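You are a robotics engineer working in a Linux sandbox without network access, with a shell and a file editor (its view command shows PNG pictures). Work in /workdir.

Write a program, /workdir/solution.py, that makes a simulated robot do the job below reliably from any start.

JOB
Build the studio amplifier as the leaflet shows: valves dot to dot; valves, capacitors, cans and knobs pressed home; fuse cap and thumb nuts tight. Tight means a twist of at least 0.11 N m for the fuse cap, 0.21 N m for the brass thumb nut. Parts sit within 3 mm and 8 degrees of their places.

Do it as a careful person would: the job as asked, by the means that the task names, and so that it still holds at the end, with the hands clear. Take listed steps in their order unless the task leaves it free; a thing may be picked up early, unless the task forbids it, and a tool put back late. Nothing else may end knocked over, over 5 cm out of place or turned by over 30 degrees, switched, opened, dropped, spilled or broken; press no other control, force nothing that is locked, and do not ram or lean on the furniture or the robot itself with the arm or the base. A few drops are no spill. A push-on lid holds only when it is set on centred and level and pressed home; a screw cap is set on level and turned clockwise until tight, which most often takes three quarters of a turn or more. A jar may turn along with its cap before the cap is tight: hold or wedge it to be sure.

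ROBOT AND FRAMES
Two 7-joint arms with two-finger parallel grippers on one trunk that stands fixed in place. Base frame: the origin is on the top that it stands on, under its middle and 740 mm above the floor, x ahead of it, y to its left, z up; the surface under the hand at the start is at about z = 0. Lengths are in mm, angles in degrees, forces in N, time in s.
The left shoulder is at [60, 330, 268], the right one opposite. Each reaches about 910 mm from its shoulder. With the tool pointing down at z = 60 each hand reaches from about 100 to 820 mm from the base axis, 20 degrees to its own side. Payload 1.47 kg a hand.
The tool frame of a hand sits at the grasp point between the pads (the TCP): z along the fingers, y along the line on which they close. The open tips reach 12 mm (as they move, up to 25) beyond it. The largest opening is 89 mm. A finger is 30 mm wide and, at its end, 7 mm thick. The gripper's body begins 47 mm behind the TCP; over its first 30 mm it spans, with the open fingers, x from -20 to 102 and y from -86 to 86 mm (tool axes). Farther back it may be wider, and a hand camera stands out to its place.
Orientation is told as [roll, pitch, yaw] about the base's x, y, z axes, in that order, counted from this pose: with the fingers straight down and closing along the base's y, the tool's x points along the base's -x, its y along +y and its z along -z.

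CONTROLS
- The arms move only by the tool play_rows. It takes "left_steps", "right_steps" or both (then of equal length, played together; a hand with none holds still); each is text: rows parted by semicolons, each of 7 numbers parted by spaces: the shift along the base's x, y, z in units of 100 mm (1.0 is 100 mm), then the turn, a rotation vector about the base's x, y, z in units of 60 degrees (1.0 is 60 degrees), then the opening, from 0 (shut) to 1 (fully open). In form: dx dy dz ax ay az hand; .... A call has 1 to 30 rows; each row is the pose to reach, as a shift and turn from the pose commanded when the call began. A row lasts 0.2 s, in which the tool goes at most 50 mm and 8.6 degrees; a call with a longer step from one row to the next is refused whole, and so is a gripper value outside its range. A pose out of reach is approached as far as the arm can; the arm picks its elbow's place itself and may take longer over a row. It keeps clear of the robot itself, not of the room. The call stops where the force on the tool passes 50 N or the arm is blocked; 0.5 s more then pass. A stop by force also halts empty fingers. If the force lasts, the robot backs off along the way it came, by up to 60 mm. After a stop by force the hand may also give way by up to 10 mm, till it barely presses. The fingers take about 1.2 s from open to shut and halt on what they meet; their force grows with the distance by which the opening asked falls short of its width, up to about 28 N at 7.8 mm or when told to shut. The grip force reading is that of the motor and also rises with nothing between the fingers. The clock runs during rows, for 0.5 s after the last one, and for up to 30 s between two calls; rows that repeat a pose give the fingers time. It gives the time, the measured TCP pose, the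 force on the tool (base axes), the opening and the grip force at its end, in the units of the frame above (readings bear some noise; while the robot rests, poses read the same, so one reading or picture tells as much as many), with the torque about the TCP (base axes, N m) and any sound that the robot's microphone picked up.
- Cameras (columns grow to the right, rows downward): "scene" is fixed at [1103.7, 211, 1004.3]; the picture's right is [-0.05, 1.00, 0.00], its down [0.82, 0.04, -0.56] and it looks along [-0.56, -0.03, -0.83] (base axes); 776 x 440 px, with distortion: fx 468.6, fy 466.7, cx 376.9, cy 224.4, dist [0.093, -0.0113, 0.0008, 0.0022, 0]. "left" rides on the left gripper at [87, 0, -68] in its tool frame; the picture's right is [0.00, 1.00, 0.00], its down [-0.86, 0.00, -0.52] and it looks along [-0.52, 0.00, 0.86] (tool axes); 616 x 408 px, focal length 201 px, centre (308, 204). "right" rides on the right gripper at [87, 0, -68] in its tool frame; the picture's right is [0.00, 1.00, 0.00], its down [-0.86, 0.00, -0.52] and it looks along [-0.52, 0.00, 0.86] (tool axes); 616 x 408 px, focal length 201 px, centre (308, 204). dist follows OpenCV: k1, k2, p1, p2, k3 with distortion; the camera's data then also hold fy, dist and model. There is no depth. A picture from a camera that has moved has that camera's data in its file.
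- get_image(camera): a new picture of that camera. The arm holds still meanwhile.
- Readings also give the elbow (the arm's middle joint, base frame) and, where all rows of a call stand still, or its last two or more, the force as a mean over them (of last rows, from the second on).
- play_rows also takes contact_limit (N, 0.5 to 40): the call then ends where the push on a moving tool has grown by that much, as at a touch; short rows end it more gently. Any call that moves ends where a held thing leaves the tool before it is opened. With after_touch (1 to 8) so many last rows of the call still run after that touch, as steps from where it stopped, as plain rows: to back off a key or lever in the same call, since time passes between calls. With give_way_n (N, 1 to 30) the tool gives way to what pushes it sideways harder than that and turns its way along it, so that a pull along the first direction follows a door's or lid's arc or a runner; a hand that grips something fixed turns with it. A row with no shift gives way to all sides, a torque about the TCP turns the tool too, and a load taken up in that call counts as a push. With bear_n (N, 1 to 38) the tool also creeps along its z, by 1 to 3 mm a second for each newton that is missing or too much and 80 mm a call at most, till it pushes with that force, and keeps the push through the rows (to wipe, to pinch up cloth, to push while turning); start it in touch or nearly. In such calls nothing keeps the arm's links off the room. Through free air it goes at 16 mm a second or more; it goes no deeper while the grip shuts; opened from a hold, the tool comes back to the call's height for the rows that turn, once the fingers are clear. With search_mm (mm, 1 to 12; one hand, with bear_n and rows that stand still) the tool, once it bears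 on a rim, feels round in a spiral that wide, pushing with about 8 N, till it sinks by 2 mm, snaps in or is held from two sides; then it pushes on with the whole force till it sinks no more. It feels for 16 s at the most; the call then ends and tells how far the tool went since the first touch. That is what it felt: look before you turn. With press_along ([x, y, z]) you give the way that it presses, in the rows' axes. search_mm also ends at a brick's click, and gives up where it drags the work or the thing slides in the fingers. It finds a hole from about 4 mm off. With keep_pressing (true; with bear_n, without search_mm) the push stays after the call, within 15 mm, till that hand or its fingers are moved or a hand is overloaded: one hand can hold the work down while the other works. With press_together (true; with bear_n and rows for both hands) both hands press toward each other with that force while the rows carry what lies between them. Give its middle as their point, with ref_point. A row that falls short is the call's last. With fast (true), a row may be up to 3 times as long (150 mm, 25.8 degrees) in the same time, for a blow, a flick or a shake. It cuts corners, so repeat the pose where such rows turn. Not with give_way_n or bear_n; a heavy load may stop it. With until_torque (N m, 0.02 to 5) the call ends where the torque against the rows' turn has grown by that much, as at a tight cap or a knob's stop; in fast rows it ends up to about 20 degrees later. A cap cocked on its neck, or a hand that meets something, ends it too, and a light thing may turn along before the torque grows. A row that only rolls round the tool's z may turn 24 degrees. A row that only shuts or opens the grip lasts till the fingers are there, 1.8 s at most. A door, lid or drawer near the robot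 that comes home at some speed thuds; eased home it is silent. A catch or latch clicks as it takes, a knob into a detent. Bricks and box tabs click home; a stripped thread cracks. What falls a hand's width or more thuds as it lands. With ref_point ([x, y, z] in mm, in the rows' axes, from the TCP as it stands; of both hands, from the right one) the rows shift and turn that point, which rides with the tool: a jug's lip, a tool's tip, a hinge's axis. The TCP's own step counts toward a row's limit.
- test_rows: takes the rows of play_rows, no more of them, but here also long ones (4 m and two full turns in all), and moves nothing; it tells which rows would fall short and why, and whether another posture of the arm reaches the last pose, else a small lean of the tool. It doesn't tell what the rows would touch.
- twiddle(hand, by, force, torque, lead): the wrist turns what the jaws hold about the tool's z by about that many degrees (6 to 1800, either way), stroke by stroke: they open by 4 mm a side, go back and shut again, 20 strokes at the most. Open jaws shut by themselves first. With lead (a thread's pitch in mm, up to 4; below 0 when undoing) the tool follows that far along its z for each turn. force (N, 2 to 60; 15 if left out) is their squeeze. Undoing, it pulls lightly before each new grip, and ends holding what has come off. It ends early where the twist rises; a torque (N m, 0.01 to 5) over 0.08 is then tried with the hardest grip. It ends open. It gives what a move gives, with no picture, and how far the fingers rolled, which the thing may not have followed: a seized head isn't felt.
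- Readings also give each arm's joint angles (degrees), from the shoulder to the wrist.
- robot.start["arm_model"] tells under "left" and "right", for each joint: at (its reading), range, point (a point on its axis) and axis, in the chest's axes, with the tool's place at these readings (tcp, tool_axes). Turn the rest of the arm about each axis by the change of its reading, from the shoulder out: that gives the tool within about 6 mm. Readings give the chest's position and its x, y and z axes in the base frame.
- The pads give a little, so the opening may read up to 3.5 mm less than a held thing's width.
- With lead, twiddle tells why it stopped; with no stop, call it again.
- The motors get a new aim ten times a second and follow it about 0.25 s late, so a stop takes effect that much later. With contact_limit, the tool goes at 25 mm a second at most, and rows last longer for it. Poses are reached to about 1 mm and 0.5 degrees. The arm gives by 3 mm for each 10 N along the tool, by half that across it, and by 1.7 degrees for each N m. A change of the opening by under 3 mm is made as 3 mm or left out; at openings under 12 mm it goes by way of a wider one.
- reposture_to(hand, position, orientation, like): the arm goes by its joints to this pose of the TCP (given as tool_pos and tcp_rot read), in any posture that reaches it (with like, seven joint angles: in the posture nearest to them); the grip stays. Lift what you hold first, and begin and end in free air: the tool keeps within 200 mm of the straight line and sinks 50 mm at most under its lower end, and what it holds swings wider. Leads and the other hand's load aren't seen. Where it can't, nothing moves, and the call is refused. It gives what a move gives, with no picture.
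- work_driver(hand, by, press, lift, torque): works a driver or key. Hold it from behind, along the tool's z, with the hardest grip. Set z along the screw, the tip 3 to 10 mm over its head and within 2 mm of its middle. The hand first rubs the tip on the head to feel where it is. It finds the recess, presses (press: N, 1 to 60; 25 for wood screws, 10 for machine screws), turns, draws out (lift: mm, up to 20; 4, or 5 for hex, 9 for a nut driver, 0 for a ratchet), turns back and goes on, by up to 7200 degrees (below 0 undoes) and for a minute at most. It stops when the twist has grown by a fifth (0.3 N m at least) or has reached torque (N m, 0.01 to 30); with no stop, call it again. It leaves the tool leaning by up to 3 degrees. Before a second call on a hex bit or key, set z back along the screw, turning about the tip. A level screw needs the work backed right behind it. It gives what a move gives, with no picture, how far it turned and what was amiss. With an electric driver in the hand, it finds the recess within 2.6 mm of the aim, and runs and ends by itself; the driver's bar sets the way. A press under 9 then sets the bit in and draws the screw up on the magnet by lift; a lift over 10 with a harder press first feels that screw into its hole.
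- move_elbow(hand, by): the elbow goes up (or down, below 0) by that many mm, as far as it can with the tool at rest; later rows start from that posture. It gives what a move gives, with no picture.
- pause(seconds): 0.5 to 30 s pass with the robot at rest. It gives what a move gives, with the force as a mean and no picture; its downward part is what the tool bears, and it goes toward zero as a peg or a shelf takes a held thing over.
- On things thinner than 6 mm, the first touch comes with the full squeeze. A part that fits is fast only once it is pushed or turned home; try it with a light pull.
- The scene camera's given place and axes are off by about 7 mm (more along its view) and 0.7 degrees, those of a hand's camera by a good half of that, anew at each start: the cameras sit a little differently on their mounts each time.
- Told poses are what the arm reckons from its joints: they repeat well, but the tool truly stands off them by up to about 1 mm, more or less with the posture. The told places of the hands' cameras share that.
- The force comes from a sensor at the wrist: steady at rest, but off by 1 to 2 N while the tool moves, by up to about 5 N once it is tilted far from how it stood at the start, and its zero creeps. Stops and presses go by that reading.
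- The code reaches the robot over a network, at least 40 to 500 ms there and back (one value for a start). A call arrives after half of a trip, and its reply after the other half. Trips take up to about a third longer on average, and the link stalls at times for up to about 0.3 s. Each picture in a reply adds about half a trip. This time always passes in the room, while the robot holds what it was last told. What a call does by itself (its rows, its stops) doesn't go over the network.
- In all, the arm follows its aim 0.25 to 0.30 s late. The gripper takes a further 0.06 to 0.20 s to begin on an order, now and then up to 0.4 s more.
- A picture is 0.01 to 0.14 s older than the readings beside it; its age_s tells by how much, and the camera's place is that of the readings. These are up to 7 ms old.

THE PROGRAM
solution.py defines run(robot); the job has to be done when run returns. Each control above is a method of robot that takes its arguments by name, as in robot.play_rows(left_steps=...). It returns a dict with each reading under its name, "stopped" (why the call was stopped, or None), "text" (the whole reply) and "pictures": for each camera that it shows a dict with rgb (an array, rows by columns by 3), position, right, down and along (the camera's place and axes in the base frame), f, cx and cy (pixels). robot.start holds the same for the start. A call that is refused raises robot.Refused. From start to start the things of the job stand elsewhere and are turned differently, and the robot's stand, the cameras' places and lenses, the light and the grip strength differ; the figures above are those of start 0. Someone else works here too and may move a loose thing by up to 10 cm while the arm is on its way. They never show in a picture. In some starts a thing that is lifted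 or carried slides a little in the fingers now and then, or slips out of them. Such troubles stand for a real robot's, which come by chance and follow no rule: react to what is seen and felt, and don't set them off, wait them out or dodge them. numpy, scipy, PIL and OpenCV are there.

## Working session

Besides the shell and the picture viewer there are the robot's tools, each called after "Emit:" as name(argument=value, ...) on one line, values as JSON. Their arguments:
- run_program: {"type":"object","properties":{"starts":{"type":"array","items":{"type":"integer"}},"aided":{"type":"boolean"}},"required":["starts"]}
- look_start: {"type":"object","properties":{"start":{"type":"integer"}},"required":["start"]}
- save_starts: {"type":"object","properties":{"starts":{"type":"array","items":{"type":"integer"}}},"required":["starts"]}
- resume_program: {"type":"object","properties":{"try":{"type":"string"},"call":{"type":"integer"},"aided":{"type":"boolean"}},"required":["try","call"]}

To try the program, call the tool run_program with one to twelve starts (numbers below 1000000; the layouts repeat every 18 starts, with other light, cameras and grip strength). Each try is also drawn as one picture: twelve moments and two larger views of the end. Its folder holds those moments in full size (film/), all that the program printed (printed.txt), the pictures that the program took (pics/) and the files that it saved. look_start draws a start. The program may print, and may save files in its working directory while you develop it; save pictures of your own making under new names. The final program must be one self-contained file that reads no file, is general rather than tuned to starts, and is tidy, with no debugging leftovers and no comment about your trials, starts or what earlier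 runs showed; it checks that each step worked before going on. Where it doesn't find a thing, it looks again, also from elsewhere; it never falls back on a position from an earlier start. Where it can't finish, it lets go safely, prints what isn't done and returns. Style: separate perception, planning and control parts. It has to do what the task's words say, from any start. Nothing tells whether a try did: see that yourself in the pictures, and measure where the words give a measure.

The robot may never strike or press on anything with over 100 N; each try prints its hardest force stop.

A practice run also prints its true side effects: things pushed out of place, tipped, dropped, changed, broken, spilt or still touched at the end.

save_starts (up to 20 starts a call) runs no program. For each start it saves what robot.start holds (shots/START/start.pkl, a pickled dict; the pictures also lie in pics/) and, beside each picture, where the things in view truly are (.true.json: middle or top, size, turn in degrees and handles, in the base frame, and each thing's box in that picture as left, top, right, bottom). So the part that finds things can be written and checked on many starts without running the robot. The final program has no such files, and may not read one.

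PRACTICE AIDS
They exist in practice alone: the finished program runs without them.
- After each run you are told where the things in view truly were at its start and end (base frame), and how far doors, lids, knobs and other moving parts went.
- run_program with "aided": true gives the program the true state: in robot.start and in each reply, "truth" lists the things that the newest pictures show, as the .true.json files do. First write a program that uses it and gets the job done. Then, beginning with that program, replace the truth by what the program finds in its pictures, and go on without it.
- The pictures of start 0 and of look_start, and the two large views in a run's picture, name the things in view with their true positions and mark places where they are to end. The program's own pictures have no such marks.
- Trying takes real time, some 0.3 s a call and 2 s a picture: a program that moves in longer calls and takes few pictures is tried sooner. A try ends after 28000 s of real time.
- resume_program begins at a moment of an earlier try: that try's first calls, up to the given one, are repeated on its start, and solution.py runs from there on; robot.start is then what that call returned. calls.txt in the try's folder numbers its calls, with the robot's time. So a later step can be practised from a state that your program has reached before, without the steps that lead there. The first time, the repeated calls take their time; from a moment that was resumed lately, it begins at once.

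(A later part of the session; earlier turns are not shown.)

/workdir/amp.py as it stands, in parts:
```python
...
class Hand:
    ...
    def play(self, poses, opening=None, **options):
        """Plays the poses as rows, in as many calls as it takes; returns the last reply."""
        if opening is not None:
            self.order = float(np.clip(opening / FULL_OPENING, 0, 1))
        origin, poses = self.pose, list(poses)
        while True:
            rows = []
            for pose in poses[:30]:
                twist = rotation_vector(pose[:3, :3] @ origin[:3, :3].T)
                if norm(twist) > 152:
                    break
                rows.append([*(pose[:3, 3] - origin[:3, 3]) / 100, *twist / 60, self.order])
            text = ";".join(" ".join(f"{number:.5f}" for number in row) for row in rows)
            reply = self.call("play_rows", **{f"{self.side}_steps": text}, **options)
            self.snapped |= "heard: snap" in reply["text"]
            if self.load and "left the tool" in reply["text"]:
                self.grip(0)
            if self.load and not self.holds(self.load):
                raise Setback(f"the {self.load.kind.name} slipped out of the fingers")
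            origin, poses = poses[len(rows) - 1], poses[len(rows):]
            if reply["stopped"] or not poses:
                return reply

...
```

```bash
cd /workdir && for s in 90 91 92 93 94 95 96 97 98 99 100 101; do echo "== $s"; grep -E "^(STEP|DROP|RESULT|!!)" runs/014_start$s/log.txt | cut -c1-110 | uniq -c | awk '{$1=($1>1?"x"$1:""); print}' | tr '\n' ';' | sed 's/!! Setback: //g; s/ out of the fingers//g'; echo; done
```

```text
== 90
 STEP knob (-8, -68) cpu59; DROP knob; the knob slipped.; STEP knob (-8, -68) cpu94; the knob cannot be taken so that it fits.; STEP knob (-8, -68) cpu118; there is no room to put the knob in as it is held.; STEP knob (-8, -68) cpu176; there is no room to put the knob in as it is held.; STEP knob (-8, -68) cpu179; the knob finds no way in.; STEP knob (-8, -68) cpu183; !! time cap;
== 91
 STEP fuse (140, -68) cpu61; DROP fuse; the fuse slipped.; STEP fuse (140, -68) cpu88; the fuse cannot be taken so that it fits.; STEP fuse (140, -68) cpu139; the fingers missed the fuse.; STEP fuse (140, -68) cpu206; there is no room to put the fuse in as it is held.; STEP fuse (140, -68) cpu212; RESULT fuse True; STEP fuse cap (140, -68) cpu221; DROP fuse cap; the fuse cap slipped.; !! time cap;
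== 92
 STEP knob (40, -68) cpu57; DROP knob; the knob slipped.; STEP knob (40, -68) cpu91; there is no room to put the knob in as it is held.; STEP knob (40, -68) cpu93; RESULT knob True; STEP capacitor (-22, 68) cpu96; DROP capacitor; the capacitor slipped.; STEP capacitor (-22, 68) cpu137; no capacitor can be got at.; STEP capacitor (-22, 68) cpu162; no capacitor can be got at.; STEP capacitor (-22, 68) cpu168; no capacitor can be got at.; STEP capacitor (-22, 68) cpu175; no capacitor can be got at.; STEP capacitor (-22, 68) cpu182; no capacitor can be got at.; STEP capacitor (-22, 68) cpu188; no capacitor can be got at.; RESULT capacitor False; STEP rectifier valve (-62, 0) cpu205; DROP rectifier valve; the rectifier valve slipped.; STEP rectifier valve (-62, 0) cpu247; no rectifier valve can be got at.; STEP rectifier valve (-62, 0) cpu254; no rectifier valve can be got at.; STEP rectifier valve (-62, 0) cpu257; no rectifier valve can be got at.; STEP rectifier valve (-62, 0) cpu262; no rectifier valve can be got at.; STEP rectifier valve (-62, 0) cpu267; no rectifier valve can be got at.; STEP rectifier valve (-62, 0) cpu271; no rectifier valve can be got at.; RESULT rectifier valve False; STEP thumb nut (-100, 0) cpu274; DROP thumb nut; the thumb nut slipped.; !! time cap;
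== 93
 STEP fuse (140, -68) cpu57; DROP fuse; the fuse slipped.; STEP fuse (140, -68) cpu92; the fingers missed the fuse.; STEP fuse (140, -68) cpu99; the fingers missed the fuse.; STEP fuse (140, -68) cpu104; the fingers missed the fuse.; STEP fuse (140, -68) cpu109; the fingers missed the fuse.; STEP fuse (140, -68) cpu114; the fingers missed the fuse.; STEP fuse (140, -68) cpu120; no fuse can be got at.; RESULT fuse False; STEP capacitor (34, 68) cpu126; DROP capacitor; the capacitor slipped.; STEP capacitor (34, 68) cpu181; a capacitor is nowhere to be found.; RESULT capacitor False; STEP shield can (-70, -68) cpu181; DROP shield can; the shield can slipped.; STEP shield can (-70, -68) cpu229; something is in the shield can's way.; STEP shield can (-70, -68) cpu234; something is in the shield can's way.; STEP shield can (-70, -68) cpu238; something is in the shield can's way.; STEP shield can (-70, -68) cpu241; something is in the shield can's way.; STEP shield can (-70, -68) cpu245; something is in the shield can's way.; STEP shield can (-70, -68) cpu248; something is in the shield can's way.; RESULT shield can False; STEP thumb nut (100, 0) cpu252; the hand met something on its way to the thumb nut.; STEP thumb nut (100, 0) cpu253; the hand met something on its way to the thumb nut.; STEP thumb nut (100, 0) cpu254; DROP thumb nut; the thumb nut slipped.; !! time cap;
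== 94
 STEP knob (88, -68) cpu58; DROP knob; the knob slipped.; STEP knob (88, -68) cpu91; RESULT knob True; STEP fuse cap (140, -68) cpu91; DROP fuse cap; the fuse cap slipped.; STEP fuse cap (140, -68) cpu122; RESULT fuse cap True; STEP driver valve (-70, -68) cpu123; DROP driver valve; the driver valve slipped.; STEP driver valve (-70, -68) cpu223; a driver valve is nowhere to be found.; RESULT driver valve False; STEP output valve (0, 0) cpu223; DROP output valve; the output valve slipped.; STEP output valve (0, 0) cpu262; RESULT output valve True;
== 95
 STEP fuse (140, -68) cpu54; DROP fuse; the fuse slipped.; STEP fuse (140, -68) cpu81; RESULT fuse True; STEP shield can (-135, -68) cpu82; DROP shield can; the shield can slipped.; STEP shield can (-135, -68) cpu173; a shield can is nowhere to be found.; RESULT shield can False; STEP output valve (62, 0) cpu173; DROP output valve; the output valve slipped.; STEP output valve (62, 0) cpu273; a output valve is nowhere to be found.; RESULT output valve False; STEP thumb nut (-100, 0) cpu273; DROP thumb nut; the thumb nut slipped.; !! time cap;
== 96
 STEP knob (-8, -68) cpu58; the fingers missed the knob.; STEP knob (-8, -68) cpu91; DROP knob; the knob slipped.; STEP knob (-8, -68) cpu129; there is no room to put the knob in as it is held.;x4 there is no clear way for the hand.; RESULT knob False;x7 there is no clear way for the hand.; STEP fuse cap (140, -68) cpu137; DROP knob; the knob slipped.; STEP fuse cap (140, -68) cpu137; RESULT fuse cap True; STEP capacitor (-22, 68) cpu138; DROP capacitor; the capacitor slipped.; STEP capacitor (-22, 68) cpu180; the capacitor does not go home.; STEP capacitor (-22, 68) cpu185; the capacitor does not go home.; STEP capacitor (-22, 68) cpu187; the capacitor does not go home.; STEP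 capacitor (-22, 68) cpu189; the capacitor does not go home.; STEP capacitor (-22, 68) cpu191; the capacitor does not go home.; STEP capacitor (-22, 68) cpu193; !! time cap;
== 97
 STEP fuse (140, -68) cpu62; DROP fuse; the fuse slipped.; STEP fuse (140, -68) cpu93; the fuse slipped.; STEP fuse (140, -68) cpu135; RESULT fuse True; STEP driver valve (-135, -68) cpu144; DROP driver valve; the driver valve slipped.; STEP driver valve (-135, -68) cpu194; there is no room to put the driver valve in as it is held.;x5 there is no clear way for the hand.; RESULT driver valve False;x7 there is no clear way for the hand.; STEP rectifier valve (-62, 0) cpu277; DROP driver valve; the driver valve slipped.; STEP rectifier valve (-62, 0) cpu278; !! time cap;
== 98
 STEP knob (40, -68) cpu50; DROP knob; the knob slipped.; STEP knob (40, -68) cpu75; RESULT knob True; STEP fuse cap (140, -68) cpu75; DROP fuse cap; the fuse cap slipped.; STEP fuse cap (140, -68) cpu105; RESULT fuse cap True; STEP shield can (-70, -68) cpu115; DROP shield can; the shield can slipped.; STEP shield can (-70, -68) cpu159; RESULT shield can True; STEP output valve (0, 0) cpu160; DROP output valve; the output valve slipped.; STEP output valve (0, 0) cpu205; RESULT output valve True;
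== 99
 STEP fuse (140, -68) cpu60; DROP fuse; the fuse slipped.; STEP fuse (140, -68) cpu89; RESULT fuse True; STEP capacitor (34, 68) cpu90; no capacitor can be got at.; STEP capacitor (34, 68) cpu98; no capacitor can be got at.; STEP capacitor (34, 68) cpu104; no capacitor can be got at.; STEP capacitor (34, 68) cpu110; no capacitor can be got at.; STEP capacitor (34, 68) cpu116; no capacitor can be got at.; STEP capacitor (34, 68) cpu122; no capacitor can be got at.; STEP capacitor (34, 68) cpu128; no capacitor can be got at.; RESULT capacitor False; STEP driver valve (-70, -68) cpu134; DROP driver valve; the driver valve slipped.; STEP driver valve (-70, -68) cpu242; a driver valve is nowhere to be found.; RESULT driver valve False; STEP thumb nut (100, 0) cpu242; DROP thumb nut; the thumb nut slipped.; STEP thumb nut (100, 0) cpu273; RESULT thumb nut True;
== 100
 STEP knob (88, -68) cpu56; DROP knob; the knob slipped.; STEP knob (88, -68) cpu88; the knob was not where it had been seen.; STEP knob (88, -68) cpu129; RESULT knob True; STEP shield can (-135, -68) cpu130; DROP shield can; the shield can slipped.; STEP shield can (-135, -68) cpu181;x6 there is no clear way for the hand.; RESULT shield can False;x7 there is no clear way for the hand.; STEP shield can (-70, -68) cpu193; the shield can slipped.; STEP shield can (-70, -68) cpu194; RESULT shield can True; STEP valve guard (0, 0) cpu194; DROP valve guard; the valve guard slipped.; STEP valve guard (0, 0) cpu223; RESULT valve guard True; STEP thumb nut (-100, 0) cpu224; DROP thumb nut; the thumb nut slipped.; STEP thumb nut (-100, 0) cpu257; the thumb nut slipped.; STEP thumb nut (-100, 0) cpu297; RESULT thumb nut True;
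== 101
 STEP fuse (140, -68) cpu55; DROP fuse; the fuse slipped.; STEP fuse (140, -68) cpu86; RESULT fuse True; STEP fuse cap (140, -68) cpu91; DROP fuse cap; the fuse cap slipped.; STEP fuse cap (140, -68) cpu124; there is no clear way for the hand.; STEP fuse cap (140, -68) cpu127; there is no clear way for the hand.; STEP fuse cap (140, -68) cpu129; there is no clear way for the hand.; STEP fuse cap (140, -68) cpu132; there is no clear way for the hand.; STEP fuse cap (140, -68) cpu134; there is no clear way for the hand.; STEP fuse cap (140, -68) cpu136; there is no clear way for the hand.; RESULT fuse cap False; STEP capacitor (-22, 68) cpu138; DROP capacitor; the capacitor slipped.; STEP capacitor (-22, 68) cpu177; RESULT capacitor True; STEP driver valve (-135, -68) cpu189; DROP driver valve; the driver valve slipped.; STEP driver valve (-135, -68) cpu244; RESULT driver valve True;
```

```bash
cd /workdir && cat src/70_control.py src/75_scout.py src/80_fitter.py src/90_job.py | head -c 29000
```

```text
# ======================================================================================================================
# Control: the hands
# ======================================================================================================================

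TRAVEL_HEIGHT, RESTING_HEIGHT = 230.0, 400.0
SIDE_GIVE = 0.2              # mm by which a hand is steered for each newton that pushes it sideways
SPLAY = 0.19                 # mm by which a hand moves away from its shoulder for each newton that it bears


class Setback(Exception):
    """A step did not go as planned; looking again and retrying may mend it."""


class Impasse(Setback):
    """A step did not go as planned, and retrying would only do harm."""


class Hand:
    """One arm with its gripper and camera. Rows are reckoned from the pose that was last measured."""

    def __init__(self, robot, side):
        self.robot, self.side = robot, side
        self.linkage = Linkage(robot.start["arm_model"][side], np.array(robot.start["chest position"]))
        self.mount = Mount()
        self.reading = robot.start
        self.order = min(1.0, self.opening / FULL_OPENING)
        self.load = None         # the part in the fingers, in the tool's frame
        self.taken = None        # the load as it was taken, or as it came to rest after it slid
        self.snapped = False     # whether the load has been heard to snap home
        self.idle_twist = 0.0    # what the wrist reads while the load hangs free

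    def value(self, name):
        return np.array(self.reading[f"{self.side}_{name}"], float)

    @property
    def pose(self):
        axes = Rotation.from_euler("xyz", self.value("tcp_rot"), degrees=True).as_matrix() @ FINGERS_DOWN
        return pose_of(self.value("tool_pos"), axes)

    @property
    def joints(self):
        return self.value("joint angles")

    @property
    def opening(self):
        return float(self.value("width"))

    @property
    def twist(self):
        """The torque on the tool about the vertical."""
        return self.value("wrist_torque")[2] - self.idle_twist

    @property
    def held(self):
        return replace(self.load, pose=self.pose @ self.load.pose)

    @property
    def foot_height(self):
        """The height of the load's foot, at its higher end if it is askew."""
        pose = self.held.pose
        return pose[2, 3] + abs(pose[2, 0]) * self.load.kind.solids[0].half[0]

    @property
    def cargo(self):
        return self.load.solids if self.load else []

    @property
    def solids(self):
        """The room that the arm takes up."""
        points = self.linkage.forward(self.joints[None])[1][0]
        links = [Solid.rod(points[1], points[3], 60), Solid.rod(points[3], points[5], 55)]
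        return links + [solid.placed(self.pose) for solid in HAND_SOLIDS + finger_solids(self.opening) + self.cargo]

    @property
    def resting(self):
        return self.off(rest_pose(self.side)) < 20

    def holds(self, load):
        return 0.6 * load.span < self.opening < load.span + 3.5

    def off(self, goal):
        return pose_gap(self.pose, goal)

    def call(self, control, **arguments):
        try:
            reply = getattr(self.robot, control)(**arguments)
        except self.robot.Refused as refusal:
            raise Setback(f"the robot refused a move: {refusal}") from None
        self.reading = {**self.reading, **reply}
        return reply

    def play(self, poses, opening=None, **options):
        """Plays the poses as rows, in as many calls as it takes; returns the last reply."""
        if opening is not None:
            self.order = float(np.clip(opening / FULL_OPENING, 0, 1))
        origin, poses = self.pose, list(poses)
        while True:
            rows = []
            for pose in poses[:30]:
                twist = rotation_vector(pose[:3, :3] @ origin[:3, :3].T)
                if norm(twist) > 152:
                    break
                rows.append([*(pose[:3, 3] - origin[:3, 3]) / 100, *twist / 60, self.order])
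            text = ";".join(" ".join(f"{number:.5f}" for number in row) for row in rows)
            reply = self.call("play_rows", **{f"{self.side}_steps": text}, **options)
            self.snapped |= "heard: snap" in reply["text"]
            if self.load and "left the tool" in reply["text"]:
                self.grip(0)
            if self.load and not self.holds(self.load):
                raise Setback(f"the {self.load.kind.name} slipped out of the fingers")
            origin, poses = poses[len(rows) - 1], poses[len(rows):]
            if reply["stopped"] or not poses:
                return reply

    def line(self, goal, stride=30):
        if self.play(glide(self.pose, goal, stride, 8))["stopped"]:
            raise Setback("the hand was stopped on its way")

    def settle(self, goal, within=0.3):
        for _ in range(2):
            if self.off(goal) > within:
                self.line(goal)

    def touch(self, goal, force, stride=3):
        """Moves toward a pose till something pushes back with this force; tells whether something did."""
        return bool(self.play(glide(self.pose, goal, stride, 8), contact_limit=force)["stopped"])

    def tare(self):
        self.idle_twist = self.value("wrist_torque")[2]

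    def search(self, force, reach):
        """Bears down and feels round for a way in; tells whether there was one."""
        return bool(self.play([self.pose] * 3, bear_n=force, press_along=[0, 0, -1], search_mm=reach)["stopped"])

    def nestle(self, force):
        """Bears down, giving way to whatever guides the load."""
        self.play([self.pose] * 8, bear_n=force, press_along=[0, 0, -1], give_way_n=2)

    def push(self, force, axes):
        """Bears straight down with this force, steering so that the arm's own give puts no side load on the work."""
        felt, outward = self.value("contact_force"), unit((self.pose[:3, 3] - SHOULDERS[self.side]) * (1, 1, 0))
        aside = SIDE_GIVE * felt * (1, 1, 0) - SPLAY * (force - felt[2]) * outward
        self.play([pose_of(self.pose[:3, 3] + aside, axes)] * 4, bear_n=force, press_along=[0, 0, -1])

    def roll(self, centre, angle, step=20, **options):
        """Turns about the vertical through a point; tells whether something stopped it."""
        tool = self.pose
        if angle_between(tool[:3, 2], -Z) > 1.5 or norm((tool[:3, 3] - centre)[:2]) > 4:
            step = min(step, 8)
        angles = np.linspace(0, angle, int(np.ceil(abs(angle) / step)) + 1)[1:]
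        return len(angles) > 0 and bool(self.play([swung(tool, turn(Z, a), centre) for a in angles], **options)["stopped"])

    def withdraw(self, distance=STANDOFF):
        self.line(backed(self.pose, distance), 20)

    def grip(self, opening):
        self.play([self.pose], opening)

    def take(self, load):
        """Shuts the fingers on a part, given in the tool's frame; tells whether they have it."""
        self.grip(0)
        if self.holds(load):
            self.load, self.taken, self.snapped = load, load.pose, False
        return self.load is not None

    def reorient(self, angle):
        """Takes note that the load is turned by this much about its axis from what was thought."""
        self.load.pose, self.taken, self.load.oriented = spun(self.load.pose, angle), spun(self.taken, angle), True

    def release(self, slack=9):
        self.load = None
        self.grip(self.opening + slack)

    def sweep(self, legs, opening=None):
        """Runs quickly through the legs of a planned path, resting at its corners."""
        rows = [pose for leg in legs for pose in [*leg[1:-1:2], leg[-1], leg[-1]]]
        if rows and self.play(rows, opening, fast=True)["stopped"]:
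            raise Setback("the hand was stopped on its way")

    def reposture(self, goal):
        """Goes to a pose in free air in the posture with the elbow up; tells whether the arm found a way."""
        orientation = Rotation.from_matrix(goal[:3, :3] @ FINGERS_DOWN).as_euler("xyz", degrees=True)
        try:
            self.call("reposture_to", hand=self.side, position=goal[:3, 3].tolist(), orientation=orientation.tolist(),
                      like=self.linkage.posture_for([goal])[0][0].tolist())
        except Setback:
            return False
        return True

    def path_to(self, goal, solids, opening=None, lowest=0.0):
        width = max(self.opening, opening or 0)
        return plan_path(self.linkage, self.joints, self.pose, goal, width, solids, self.cargo, lowest)

    def unwind(self, goal, solids):
        """Goes up, and by its joints to a pose high over a goal."""
        outward = np.sign(SHOULDERS[self.side][1]) * Y
        start = shifted(self.pose, 40 * outward * (self.pose[:3, 3] @ outward < -100))
        top, high = (lifted(self.linkage, pose, RESTING_HEIGHT) for pose in (start, goal))
        legs = self.path_to(top, solids)
        if legs is None:
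            self.touch(top, 8, stride=5)
        else:
            self.sweep(legs)
        if self.pose[2, 3] > RESTING_HEIGHT - 80 and not self.reposture(high) and self.reposture(rest_pose(self.side)):
            self.reposture(high)

    def travel(self, goal, solids, opening, lowest):
        """Goes round or over the solids to a pose in free air, changing the arm's posture on the way if need be."""
        for again in (False, True):
            legs = self.path_to(goal, solids, opening, lowest)
            if again or legs is None or abs(self.joints[2]) > 35:
                self.unwind(goal, solids)
                legs = self.path_to(goal, solids, opening, lowest)
            if legs is None:
                raise Setback("there is no clear way for the hand")
            self.sweep(legs, opening)
            if self.off(goal) < 8 and (again or abs(self.joints[2]) < 65):
                return
        raise Setback("the arm falls short")

    def view(self, picture=None):
        picture = picture or self.call("get_image", camera=self.side)["pictures"][self.side]
        blind = [solid.placed(self.pose) for solid in finger_solids(self.opening) + HAND_SOLIDS[:2]]
        return View(picture, self.mount, blind)


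class Arms:
    """The two hands, kept clear of the things on the bench and of each other."""

    def __init__(self, robot, bench):
        self.hands, self.bench = {side: Hand(robot, side) for side in SHOULDERS}, bench

    def other(self, hand):
        return next(other for other in self.hands.values() if other is not hand)

    def obstacles(self, hand):
        return self.bench.obstacles() + self.other(hand).solids

    def use(self, side):
        """A hand, once the other one is out of its way."""
        self.park(self.other(self.hands[side]))
        return self.hands[side]

    def park(self, hand):
        if not hand.resting:
            hand.travel(rest_pose(hand.side), self.obstacles(hand), None, RESTING_HEIGHT)

    def go(self, hand, goal, opening=None):
        """Takes a hand to a pose: straight there if that is nearly above or below it, else high over the bench."""
        hop = pose_gap(shifted(hand.pose, (goal[2, 3] - hand.pose[2, 3]) * Z), goal) < 25
        hand.travel(goal, self.obstacles(hand), opening, RESTING_HEIGHT if hand.resting else 0 if hop else TRAVEL_HEIGHT)

    def look(self, hand, tools, floor=0.0):
        """A view from the first of these poses that the hand can get to above this floor, or None."""
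        solids = [*self.obstacles(hand), Solid.box((-200, -900, -50), (1200, 900, floor))]
        opening = hand.opening if hand.load else FULL_OPENING
        tool = first_free(hand.linkage, tools, opening, solids, load=hand.cargo)
        if tool is None:
            return None
        try:
            self.go(hand, tool, None if hand.load else opening)
        except Setback:
            if hand.load:
                raise
            return None
        view = hand.view()
        view.blind += hand.held.solids if hand.load else []
        return view


# ======================================================================================================================
# Control: looking
# ======================================================================================================================

TALLEST_LOOSE = 140.0


class Scout:
    """Takes the hands' cameras to where there is something to see, and keeps the bench up to date."""

    def __init__(self, arms, bench):
        self.arms, self.bench = arms, bench
        self.album = []          # the views of the survey, each with its hand and that hand's pose
        self.first_places = []   # the room that the parts took up then

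    def look_round(self, hand, centre, distance, spread=0 * X):
        """Views of a place from all round."""
        away, views = bearing(centre - SHOULDERS[hand.side]), []
        for heading, aside, further in (40, 0, 0), (110, 1, 40), (180, 0, -20), (250, -1, 40), (320, 0, 0):
            view = self.arms.look(hand, overviews(centre + aside * spread, away + heading, distance + further), TALLEST_LOOSE)
            if view:
                views.append(view)
                if len(self.bench.trays) < len(STOCK):
                    self.album.append((copy(view), hand, hand.pose))
        return views

    def look_again(self):
        """The views of the survey, taken anew."""
        views = []
        for earlier, hand, pose in self.album:
            view = self.arms.look(self.arms.use(hand.side), [pose], TALLEST_LOOSE)
            if view:
                view.compare(earlier, self.first_places)
                views.append(view)
        return views

    def survey(self, pictures):
        """Finds the chassis, the trays and the parts, and learns how the hands' cameras sit."""
        bench, scene = self.bench, View(pictures["scene"], Mount())
        guess = spot_chassis([scene, *(hand.view(pictures[side]) for side, hand in self.arms.hands.items())])
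        sides = ["right", "left"]
        for side in sides * 2:
            hand = self.arms.use(side)
            views = self.locate_chassis(hand, guess, calibrate=True)
            guess = bench.chassis.pose
            hand.mount.white, scene.mount.white = white_of(bench.chassis, views), white_of(bench.chassis, [scene])
            for model, poses in spot_trays([*views, scene], bench.solids()).items():
                if model not in bench.trays and nearest_side(poses[0][:3, 3]) == side:
                    self.survey_tray(hand, model, poses, views)
            if len(bench.trays) == len(STOCK) and side == sides[-1]:
                return
        raise Setback("the trays are not to be seen")

    def locate_chassis(self, hand, guess, calibrate=False):
        """Finds the chassis near a guess, or else anywhere ahead; returns the views that show it."""
        for ahead in ((450, 0), (450, 250), (450, -250), (650, 0)):
            pose = pose_of((*ahead, 0)) if guess is None else guess
            views = self.look_round(hand, place(pose, PLATE * Z), 300, 50 * pose[:3, 0])
            if guess is not None and len(views) > 2:
                error = hand.mount.error
                fit = fit_fixture(CHASSIS.at(guess), views, [], 10, calibrate)
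                if fit.support > 0.45:
                    self.bench.chassis = self.bench.chassis or CHASSIS.at(fit.pose)
                    self.bench.chassis.pose = fit.pose
                    return views
                hand.mount.error = error
            guess = spot_chassis(views)
        raise Setback("the chassis is not to be seen")

    def survey_tray(self, hand, model, guesses, views):
        bench = self.bench
        views = views + self.look_round(hand, place(guesses[0], TRAY_TOP * Z), 330)
        bench.trays[model] = fit_tray(model, guesses, views, bench.solids())

        def beside_chassis(points):
            level = bench.ground(points)
            return np.where(level < PLATE, level, -100)

        for part in find_parts(STOCK[model], views, bench.solids(), bench.trays[model].pose[:3, 3], 300, beside_chassis):
            part.oriented = part.kind is CAPACITOR and part.upright and 0 < part.pose[2, 3] < TRAY_TOP - 5
            bench.add(part)
            self.first_places += part.solids

    def take_stock(self, near=()):
        """Makes sure of the doubtful parts, and looks for the missing ones: wherever the bench has changed since the
        survey, then at the given places, then further out."""
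        bench = self.bench
        for part in [part for part in bench.loose if part.doubtful]:
            self.examine(part)
        if bench.missing:
            self.search(self.look_again(), bench.chassis.pose[:3, 3], 600)
        middles = [bench.tray_of(kind).pose[:3, 3] for kind in bench.missing[:1]] + [bench.chassis.pose[:3, 3]]
        for centre in [*near, *middles, *(middle + 220 * out for middle in middles for out in spokes([0, 90, 180, 270]))]:
            if bench.missing:
                self.search(self.look_round(self.arms.use(nearest_side(centre)), np.r_[centre[:2], TRAY_TOP], 300), centre, 220)

    def search(self, views, centre, half_span):
        """Takes a closer look at whatever may be a missing part in these views."""
        bench = self.bench
        for part in find_parts(3 * bench.missing, views, bench.solids(), centre, half_span, bench.ground) if views else []:
            if part.kind in bench.missing:
                bench.add(part)
                self.examine(part)

    def examine(self, part):
        """Looks at a loose part closely from three sides, and strikes it off if it is not there."""
        kind, solids = part.kind, self.bench.solids(without=part)
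        point = place(part.pose, (30 if kind.marked_on("side") and part.upright else kind.height / 2) * Z)
        views = []
        for side in sorted(SHOULDERS, key=lambda side: side != nearest_side(self.bench.tray_of(kind).pose[:3, 3])):
            if len(views) < 2 and 200 < norm((SHOULDERS[side] - point)[:2]) < 950:
                hand, away = self.arms.use(side), bearing(point - SHOULDERS[side])
                shots = (self.arms.look(hand, close_ups(point, away + heading, solids), TALLEST_LOOSE) for heading in (-115, 0, 115))
                views += [view for view in shots if view]
        seen = fit_part(part, views, solids, 3, variants(part)) if views else part
        if seen.score < kind.shows:
            self.bench.loose.remove(part)
            return False
        part.pose, part.score, part.examined = seen.pose, seen.score, True
        if views and part.upright and kind.marked_on("side", "top"):
            angle = read_mark(part, views, solids)
            part.pose, part.oriented = spun(part.pose, angle or 0), angle is not None
        return True

    def confirm(self, part, view):
        """Brings a loose part up to date from a view; False if the view does not show it there."""
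        kind, solids = part.kind, self.bench.solids(without=part)
        seen = fit_part(part, [view], solids, 2.5 if part.upright else 1)
        if seen.score < kind.shows * (0.6 if part.examined else 1):
            return False
        if part.upright and kind.marked_on("side", "top"):
            angle = read_mark(seen, [view], solids, 40 if kind.keyed and part.oriented else 180)
            if angle is not None and (abs(angle) > 14 or not part.oriented):
                seen.pose, part.oriented = spun(seen.pose, angle), True
        part.pose = seen.pose
        return True

    def check_load(self, hand, view):
        """Brings the held part up to date from a view of its own hand."""
        load, solids = hand.load, self.bench.solids()
        pads = place(hand.pose, (fingertip(hand.opening) - 8) * Z)
        seen, slid = fit_held(Part(load.kind, hand.pose @ hand.taken), hand.pose, pads, view, solids)
        if seen.score < 0.6 * load.kind.shows:
            return False
        load.pose = inverse(hand.pose) @ seen.pose
        if slid:
            hand.taken = load.pose
        if load.kind.marked_on("side", "top"):
            angle = read_mark(seen, [view], solids, 25 if load.oriented else 180)
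            if angle is not None and (abs(angle) > 7 or not load.oriented):
                hand.reorient(angle)
            elif angle is not None and load.kind.keyed:
                load.pose = spun(load.pose, angle / 2)
        return True

    def read_pointer(self, hand, knob):
        """By how much a knob between a hand's open fingers is turned from the pose given for it."""
        view, solids = hand.view(), self.bench.solids()
        return read_mark(fit_part(knob, [view], solids, 2), [view], solids, 60) or 0

    def line_up(self, hand, spot, doubt, sidestep=0):
        """Sees the held part and the fixture that is to take it, stepping aside to look past a large part.
        False if the fixture does not show where it was."""
        tool, fixture, views = hand.pose, spot.fixture, [hand.view()]
        self.check_load(hand, views[0])
        if spot.flat:
            return True
        views[0].blind += hand.held.solids
        if sidestep:
            views += filter(None, [self.arms.look(hand, [shifted(tool, way * sidestep * tool[:3, 1])]) for way in (1, -1)])
            self.arms.go(hand, tool)
        fit = fit_fixture(fixture, views, self.bench.solids(), doubt)
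        found = fit.support > 0.35 and fit.count > 60
        if found:
            fixture.pose = fit.pose
        return found

    def read_key(self, hand):
        """Shows the held part to the other hand's camera, side after side, till it is known which way round it is."""
        arms, other = self.arms, self.arms.other(hand)
        for roll in (0, 100, -100):
            tool = first_free(hand.linkage, showing_poses(hand.side, roll), hand.opening, arms.obstacles(hand), load=hand.cargo)
            if tool is not None:
                arms.go(hand, tool)
                view = arms.look(other, facing_poses(hand.held))
                arms.park(other)
                angle = read_mark(hand.held, [view], []) if view else None
                if angle is not None:
                    return hand.reorient(angle)

# ======================================================================================================================
# Control: handling the parts
# ======================================================================================================================

TRIAL_FORCE, FULL_FORCE = 18, 37
PECKS = [(0, 0, 0), (2.5, 0, 0), (-2.5, 0, 0), (0, 0, 7), (0, 0, -7),      # ahead, aside and turned
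         (1.2, 2.2, 0), (-1.2, -2.2, 0), (1.2, -2.2, 0), (-1.2, 2.2, 0)]


class Fitter:
    """Takes parts from where they are and puts them in their sockets."""

    def __init__(self, arms, scout, bench):
        self.arms, self.scout, self.bench = arms, scout, bench
        self.source = None       # the part that was last picked up, as it lay before

    def fit(self, kind, at):
        """Puts a part of this kind in its socket, by way of a tray if it has to be taken anew."""
        socket, handling = socket_for(kind, at, self.bench), HANDLING[kind]
        for _ in range(8):
            hand, spot = self.fetch(kind, socket)
            if spot is socket:
                break
            self.put_down(hand, spot)
        else:
            raise Setback(f"the {kind.name} cannot be taken so that it fits")
        if kind.keyed and not hand.load.oriented:
            self.scout.read_key(hand)
        if handling.snaps:
            self.press_in(hand, socket)
        else:
            self.set_in(hand, socket)
            if handling.torque:
                self.screw_down(hand, socket)
            hand.release()
        self.bench.fitted.append(Part(kind, pose_of((*at, handling.home))))
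        with suppress(Setback):
            hand.withdraw()

    def fetch(self, kind, socket):
        """Picks up a part of this kind; returns the hand that has it and the place to which it can take it."""
        for _ in range(6):
            part, grasp = self.choose(kind, socket)
            hand, planned = self.arms.use(grasp.side), part.pose
            if isinstance(grasp, Shove):
                self.shove(hand, part, grasp)
                continue
            try:
                self.arms.go(hand, backed(planned @ grasp.grip, STANDOFF), grasp.opening)
                if not self.scout.confirm(part, hand.view()):
                    if not self.scout.examine(part):
                        self.scout.take_stock([part.middle])
                elif pose_gap(planned @ grasp.grip, part.pose @ grasp.grip) < 6:
                    self.pick(hand, part, grasp)
                    return hand, grasp.place
            except Setback:
                part.failed += (grasp,)
                raise
        raise Setback(f"the {kind.name} is never where it was seen")

    def choose(self, kind, socket):
        """The part of this kind to take (one that is in the way, else one that is easy to take) and the grasp for it;
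        if none can be taken, a shove that frees one."""
        bench = self.bench
        home = nearest_side(bench.tray_of(kind).pose[:3, 3])
        linkages = {side: self.arms.hands[side].linkage for side in sorted(SHOULDERS, key=lambda side: side != home)}
        parts = [part for part in bench.loose if part.kind is kind]
        if not parts:
            raise Impasse(f"a {kind.name} is nowhere to be found")
        for part in sorted(parts, key=lambda part: (bench.ground(part.middle[None])[0] < PLATE, not part.upright)):
            if (part.doubtful or not part.examined and kind.marked_on("side", "top")) and not self.scout.examine(part):
                raise Setback(f"the {kind.name} was not where it had been seen")
            grasp = plan_move(part, socket, bench, linkages)
            if grasp:
                return part, grasp
        for part in parts:
            shove = not part.failed and plan_shove(part, bench, linkages)
            if shove:
                return part, shove
            part.failed = ()
            part.doubt()
        raise Setback(f"no {kind.name} can be got at")

    def shove(self, hand, part, shove):
        """Pushes a part along with the shut fingers till it is in the open or meets something."""
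        self.arms.go(hand, backed(shove.start, STANDOFF), 0)
        hand.grip(0)
        part.doubt()
        if not hand.touch(shove.start, 6, stride=5):
            hand.touch(shove.end, 4, stride=4)
            way = unit((shove.end - shove.start)[:3, 3])
            part.pose = shifted(part.pose, max(0, (hand.pose - shove.start)[:3, 3] @ way - SHOVE_GAP) * way)
            hand.touch(shifted(hand.pose, -3 * way), 4)
        hand.withdraw()

    def pick(self, hand, part, grasp):
        tool = part.pose @ grasp.grip
        hand.line(backed(tool, STANDOFF - 15))
        if abs(hand.opening - grasp.opening) > 3:
            hand.grip(grasp.opening)
        if hand.touch(tool, 6, stride=5) and hand.off(tool) > 2:
            part.doubt()
            raise Setback(f"the hand met something on its way to the {part.kind.name}")
        hand.settle(tool, 0.8)
        if not hand.take(replace(part, pose=inverse(grasp.grip), examined=part.examined and part.upright, failed=())):
            hand.grip(grasp.opening)
            part.doubt()
            raise Setback(f"the fingers missed the {part.kind.name}")
        self.bench.loose.remove(part)
        self.source = part
        hand.line(shifted(hand.pose, STANDOFF * Z), 15)

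    def aim(self, hand, spot, height, angle):
        """The tool's pose that has the held part's foot at this height over its place."""
        return spot.pose(height, angle) @ inverse(hand.load.pose)

    def bring(self, hand, spot):
        """Carries the held part high over its place and makes sure of that; returns which way round it goes in."""
        low = spot.seat + STANDOFF
        high = max(low, *(shape.top + 15 for shape in spot.fixture.shapes))
        for _ in range(3):
            solids = self.arms.obstacles(hand)
            angle = plan_turn(hand.linkage, hand.pose, hand.load, spot, solids)
            if angle is None:
                raise Setback(f"there is no room to put the {hand.load.kind.name} in as it is held")
            tools = [self.aim(hand, spot, height, angle) for height in np.linspace(low, high, 4)]
            self.arms.go(hand, tools[max(np.flatnonzero(hand.linkage.posture_for(tools)[1]), default=0)])
            planned = self.aim(hand, spot, spot.seat, angle)
            found = self.scout.line_up(hand, spot, 6, sidestep=58 * (hand.load.kind is GUARD))
            if not found and spot.fixture is self.bench.chassis:
                self.scout.locate_chassis(hand, spot.fixture.pose)
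            elif pose_gap(planned, self.aim(hand, spot, spot.seat, angle)) < 7:
                break
        if HANDLING[hand.load.kind].torque and spot.fixture is self.bench.chassis:
            back = turning_room(hand.linkage, hand.joints, planned, spot.pose(0)
```

```bash
cd /workdir && cat src/70_control.py src/75_scout.py src/80_fitter.py src/90_job.py | tail -c +28700
```

```text
te_chassis(hand, spot.fixture.pose)
            elif pose_gap(planned, self.aim(hand, spot, spot.seat, angle)) < 7:
                break
        if HANDLING[hand.load.kind].torque and spot.fixture is self.bench.chassis:
            back = turning_room(hand.linkage, hand.joints, planned, spot.pose(0)[:3, 3], 1, hand.opening + 9, solids)
            hand.roll(hand.held.pose[:3, 3], back)
            angle += back
        return angle

    def lower(self, hand, spot, angle):
        """Lines the held part up by sight just over its place, and lowers it till it touches."""
        if hand.touch(self.aim(hand, spot, spot.clear + 9, angle), 6, stride=5):
            raise Setback(f"something is in the {hand.load.kind.name}'s way")
        self.scout.line_up(hand, spot, 2)
        hand.settle(self.aim(hand, spot, spot.clear + 6, angle))
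        hand.tare()
        if spot.clear - spot.strands < 30 or not hand.touch(self.aim(hand, spot, spot.strands + 8, angle), 3, stride=5):
            hand.touch(self.aim(hand, spot, spot.seat - 3, angle), 3)

    def raise_off(self, hand, spot):
        """Lifts the held part off its place; tells whether it came away freely."""
        return not hand.touch(shifted(hand.pose, (spot.clear + 9 - hand.foot_height) * Z), 10, stride=5)

    def set_in(self, hand, spot):
        """Sets the held part in a place that takes it without force."""
        angle = self.bring(hand, spot)
        for turned in (0, 0.5, -0.5):
            self.lower(hand, spot, angle + turned)
            if not spot.takes(hand.foot_height) and hand.load.kind is GUARD:
                hand.nestle(6)
            elif not spot.takes(hand.foot_height):
                hand.search(8, 3)
            if spot.takes(hand.foot_height):
                return angle
            self.raise_off(hand, spot)
        raise Setback(f"the {hand.load.kind.name} finds no way in")

    def put_down(self, hand, spot):
        angle = self.set_in(hand, spot)
        part = replace(hand.load, pose=spot.pose(spot.seat, angle))
        self.leave(hand, part.rested(min(spot.seat, self.bench.ground(part.middle[None])[0])))

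    def leave(self, hand, part):
        """Lets go of the held part, which should come to rest as given."""
        part.oriented &= part.upright
        part.doubt()
        self.bench.loose.append(part)
        hand.release(12)
        hand.withdraw()

    def press(self, hand, socket, foot, sunk=False):
        """Presses harder and harder on a part whose foot is this far below the hand, turning it the way its key urges.
        The full force is used only once the part sinks; tells whether it did."""
        axes, start, force = hand.pose[:3, :3], hand.pose[2, 3], 3
        for _ in range(14):
            force = min(force + 5, FULL_FORCE if sunk else TRIAL_FORCE)
            hand.push(force, axes)
            height = hand.pose[2, 3] - foot
            sunk = sunk or start - hand.pose[2, 3] > 3.5 or socket.takes(height)
            stalled = force == (FULL_FORCE if sunk else TRIAL_FORCE) and abs(hand.twist) < (0.15 if sunk else 0.06)
            if hand.snapped or stalled or height < socket.seat - 4:
                break
            axes = turn(Z, np.clip((3.5 if sunk else 10) * hand.twist, -1.3, 1.3)) @ axes
        hand.push(2, axes)
        return sunk

    def press_in(self, hand, socket):
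        """Presses the held part home, trying a little to the side or turned if it finds no way in."""
        kind, angle = hand.load.kind, self.bring(hand, socket)
        for ahead, aside, turned in PECKS:
            self.lower(hand, socket.beside(turn(Z, heading_of(hand.pose)) @ (ahead, aside, 0)), angle + turned * kind.keyed)
            sunk = hand.snapped or self.press(hand, socket, hand.pose[2, 3] - hand.foot_height)
            if sunk and not hand.snapped:
                self.scout.check_load(hand, hand.view())
            if hand.snapped or sunk and socket.takes(hand.foot_height - 2) or not self.raise_off(hand, socket):
                break
        else:
            hand.load.examined = hand.load.oriented = False
            raise Setback(f"the {kind.name} finds no way in")
        standing = Part(kind, socket.pose(max(hand.foot_height, socket.seat), angle), examined=True)
        hand.release()
        if not hand.snapped:
            self.bench.loose.append(standing)
            self.press_on(hand, kind, socket)
            self.bench.loose.remove(standing)
        elif kind is KNOB:
            self.true_up(hand, Part(kind, socket.pose(socket.seat)))

    def press_on(self, hand, kind, socket):
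        """Presses with the shut fingers on a part that stands in its socket."""
        def tips_at(height):
            return pose_of(socket.pose(height + kind.height)[:3, 3] - fingertip(0) * hand.pose[:3, 2], hand.pose[:3, :3])

        hand.withdraw(60)
        hand.line(tips_at(socket.strands + 15))
        hand.grip(0)
        hand.tare()
        hand.touch(tips_at(socket.seat - 3), 3)
        foot = tips_at(socket.seat)[2, 3] - socket.seat
        self.press(hand, socket, foot, sunk=True)
        if not hand.snapped and abs(hand.pose[2, 3] - foot - socket.seat) > 1.5:
            raise Setback(f"the {kind.name} does not go home")

    def true_up(self, hand, knob):
        """Turns a knob that has been pressed home till its pointer stands right."""
        centre = knob.pose[:3, 3]
        for _ in range(2):
            error = self.scout.read_pointer(hand, knob)
            if abs(error) < 5.5:
                return
            spin = heading_of(inverse(spun(knob.pose, error)) @ hand.pose)
            hand.roll(centre, 22.5 - spin % 45)
            hand.grip(0)
            hand.roll(centre, -error, 2, until_torque=0.25)
            hand.release()

    def screw_down(self, hand, socket):
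        """Turns the held part clockwise, stroke by stroke, till it has been felt to be tight twice running."""
        kind, solids = hand.load.kind, self.arms.obstacles(hand)
        handling, centre = HANDLING[kind], (socket.pose(0)[:3, 3] + hand.held.pose[:3, 3]) / 2 * (1, 1, 0)
        turned = stops = 0
        for _ in range(40):
            room, before = turning_room(hand.linkage, hand.joints, hand.pose, centre, -1, kind.width + 9, solids), hand.pose
            stopped = hand.roll(centre, -room, 8 if stops else 20, bear_n=4, until_torque=handling.torque)
            turned += (heading_of(before) - heading_of(hand.pose) + 30) % 360 - 30
            cocked = stopped and turned < handling.thread / 2
            if cocked:
                hand.roll(centre, 60)
                turned -= 60
            stops = stops + 1 if stopped and not cocked else 0
            if stops == 2:
                return
            if turned > 1.3 * handling.thread + 400:
                break
            height = np.interp(turned, (0, handling.thread), (handling.seat, handling.home))
            centre = self.shift_grip(hand, centre + height * Z, 60 if stops else 300, solids) * (1, 1, 0)
        if hand.touch(shifted(hand.pose, 12 * Z), 9):
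            hand.release()
            raise Impasse(f"the {kind.name} does not come tight")
        self.source.examined = hand.load.examined = False
        raise Setback(f"the {kind.name} does not take the thread")

    def shift_grip(self, hand, foot, most, solids):
        """Lets go of a part that stands on its thread, turns back and takes it again; returns where it was felt."""
        kind = hand.load.kind
        hand.release()
        tool = pose_of(foot) @ grip_on(kind, heading_of(hand.pose))
        hand.line(shifted(tool, 3 * Z))
        back = min(most, turning_room(hand.linkage, hand.joints, tool, foot, 1, kind.width + 9, solids))
        hand.roll(foot, back, 23)
        hand.settle(swung(tool, turn(Z, back), foot), 0.7)
        before = hand.pose
        if not hand.take(Part(kind, inverse(grip_on(kind, 0)))):
            hand.grip(kind.width + 9)
            raise Setback(f"the {kind.name} is gone from its thread")
        closing = before[:3, 1]
        return foot + closing * (closing @ (hand.pose[:3, 3] - foot)) * 0.7

    def recover(self):
        """After a setback, frees the hands and finds out where things are."""
        for hand in self.arms.hands.values():
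            if hand.load and not hand.holds(hand.load):
                lost, hand.load = hand.held.middle, None
                hand.withdraw(max(TRAVEL_HEIGHT - hand.pose[2, 3], 10))
                self.scout.take_stock([lost, self.source.middle])
            elif hand.load:
                self.put_back(hand)
            elif hand.pose[2, 3] < TRAVEL_HEIGHT - 40:
                hand.withdraw()
        self.scout.take_stock()

    def put_back(self, hand):
        """Stands the held part on its tray, or else lays it where it came from."""
        bench, part = self.bench, self.source
        hand.line(shifted(hand.pose, max(200 - hand.foot_height, 0) * Z), 15)
        self.scout.check_load(hand, hand.view())
        for spot in standing_places(hand.held, bench, SHOULDERS[hand.side]):
            if plan_turn(hand.linkage, hand.pose, hand.load, spot, self.arms.obstacles(hand)) is not None:
                return self.put_down(hand, spot)
        tool = part.pose @ inverse(hand.load.pose)
        self.arms.go(hand, shifted(tool, STANDOFF * Z))
        hand.touch(shifted(tool, -2 * Z), 3, stride=4)
        self.leave(hand, hand.held)


# ======================================================================================================================
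# The job
# ======================================================================================================================

STEPS = [*((KNOB, at) for at in SHAFTS),
         (FUSE, FUSE_HOLDER), (CAP, FUSE_HOLDER),
         *((CAPACITOR, at) for at in CAPACITOR_SOCKETS),
         *((DRIVER, at) for at in DRIVER_SOCKETS),
         *((CAN, at) for at in DRIVER_SOCKETS),
         (RECTIFIER, RECTIFIER_SOCKET), *((OUTPUT, at) for at in reversed(OUTPUT_SOCKETS)),
         (GUARD, (0, 0)),
         *((NUT, at) for at in POSTS)]
ATTEMPTS = 7


def persist(step, recover):
    """Does a step, recovering from setbacks and trying again; tells whether it was done."""
    for attempt in range(ATTEMPTS):
        try:
            if attempt:
                recover()
            step()
            return True
        except Setback as setback:
            print(f"Setback: {setback}.")
            if isinstance(setback, Impasse):
                break
    return False


def run(robot):
    bench = Bench()
    arms = Arms(robot, bench)
    scout = Scout(arms, bench)
    fitter = Fitter(arms, scout, bench)
    undone = list(STEPS)
    if persist(lambda: scout.survey(robot.start["pictures"]), lambda: None) and persist(scout.take_stock, lambda: None):
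        while undone and persist(lambda: fitter.fit(*undone[0]), fitter.recover):
            undone.pop(0)
    for hand in arms.hands.values():
        if hand.load:
            persist(fitter.recover, lambda: None)
        persist(lambda: arms.park(hand), hand.withdraw)
    print("Not done: " + ", ".join(kind.name for kind, _ in undone) + "." if undone else "The amplifier is built.")
```

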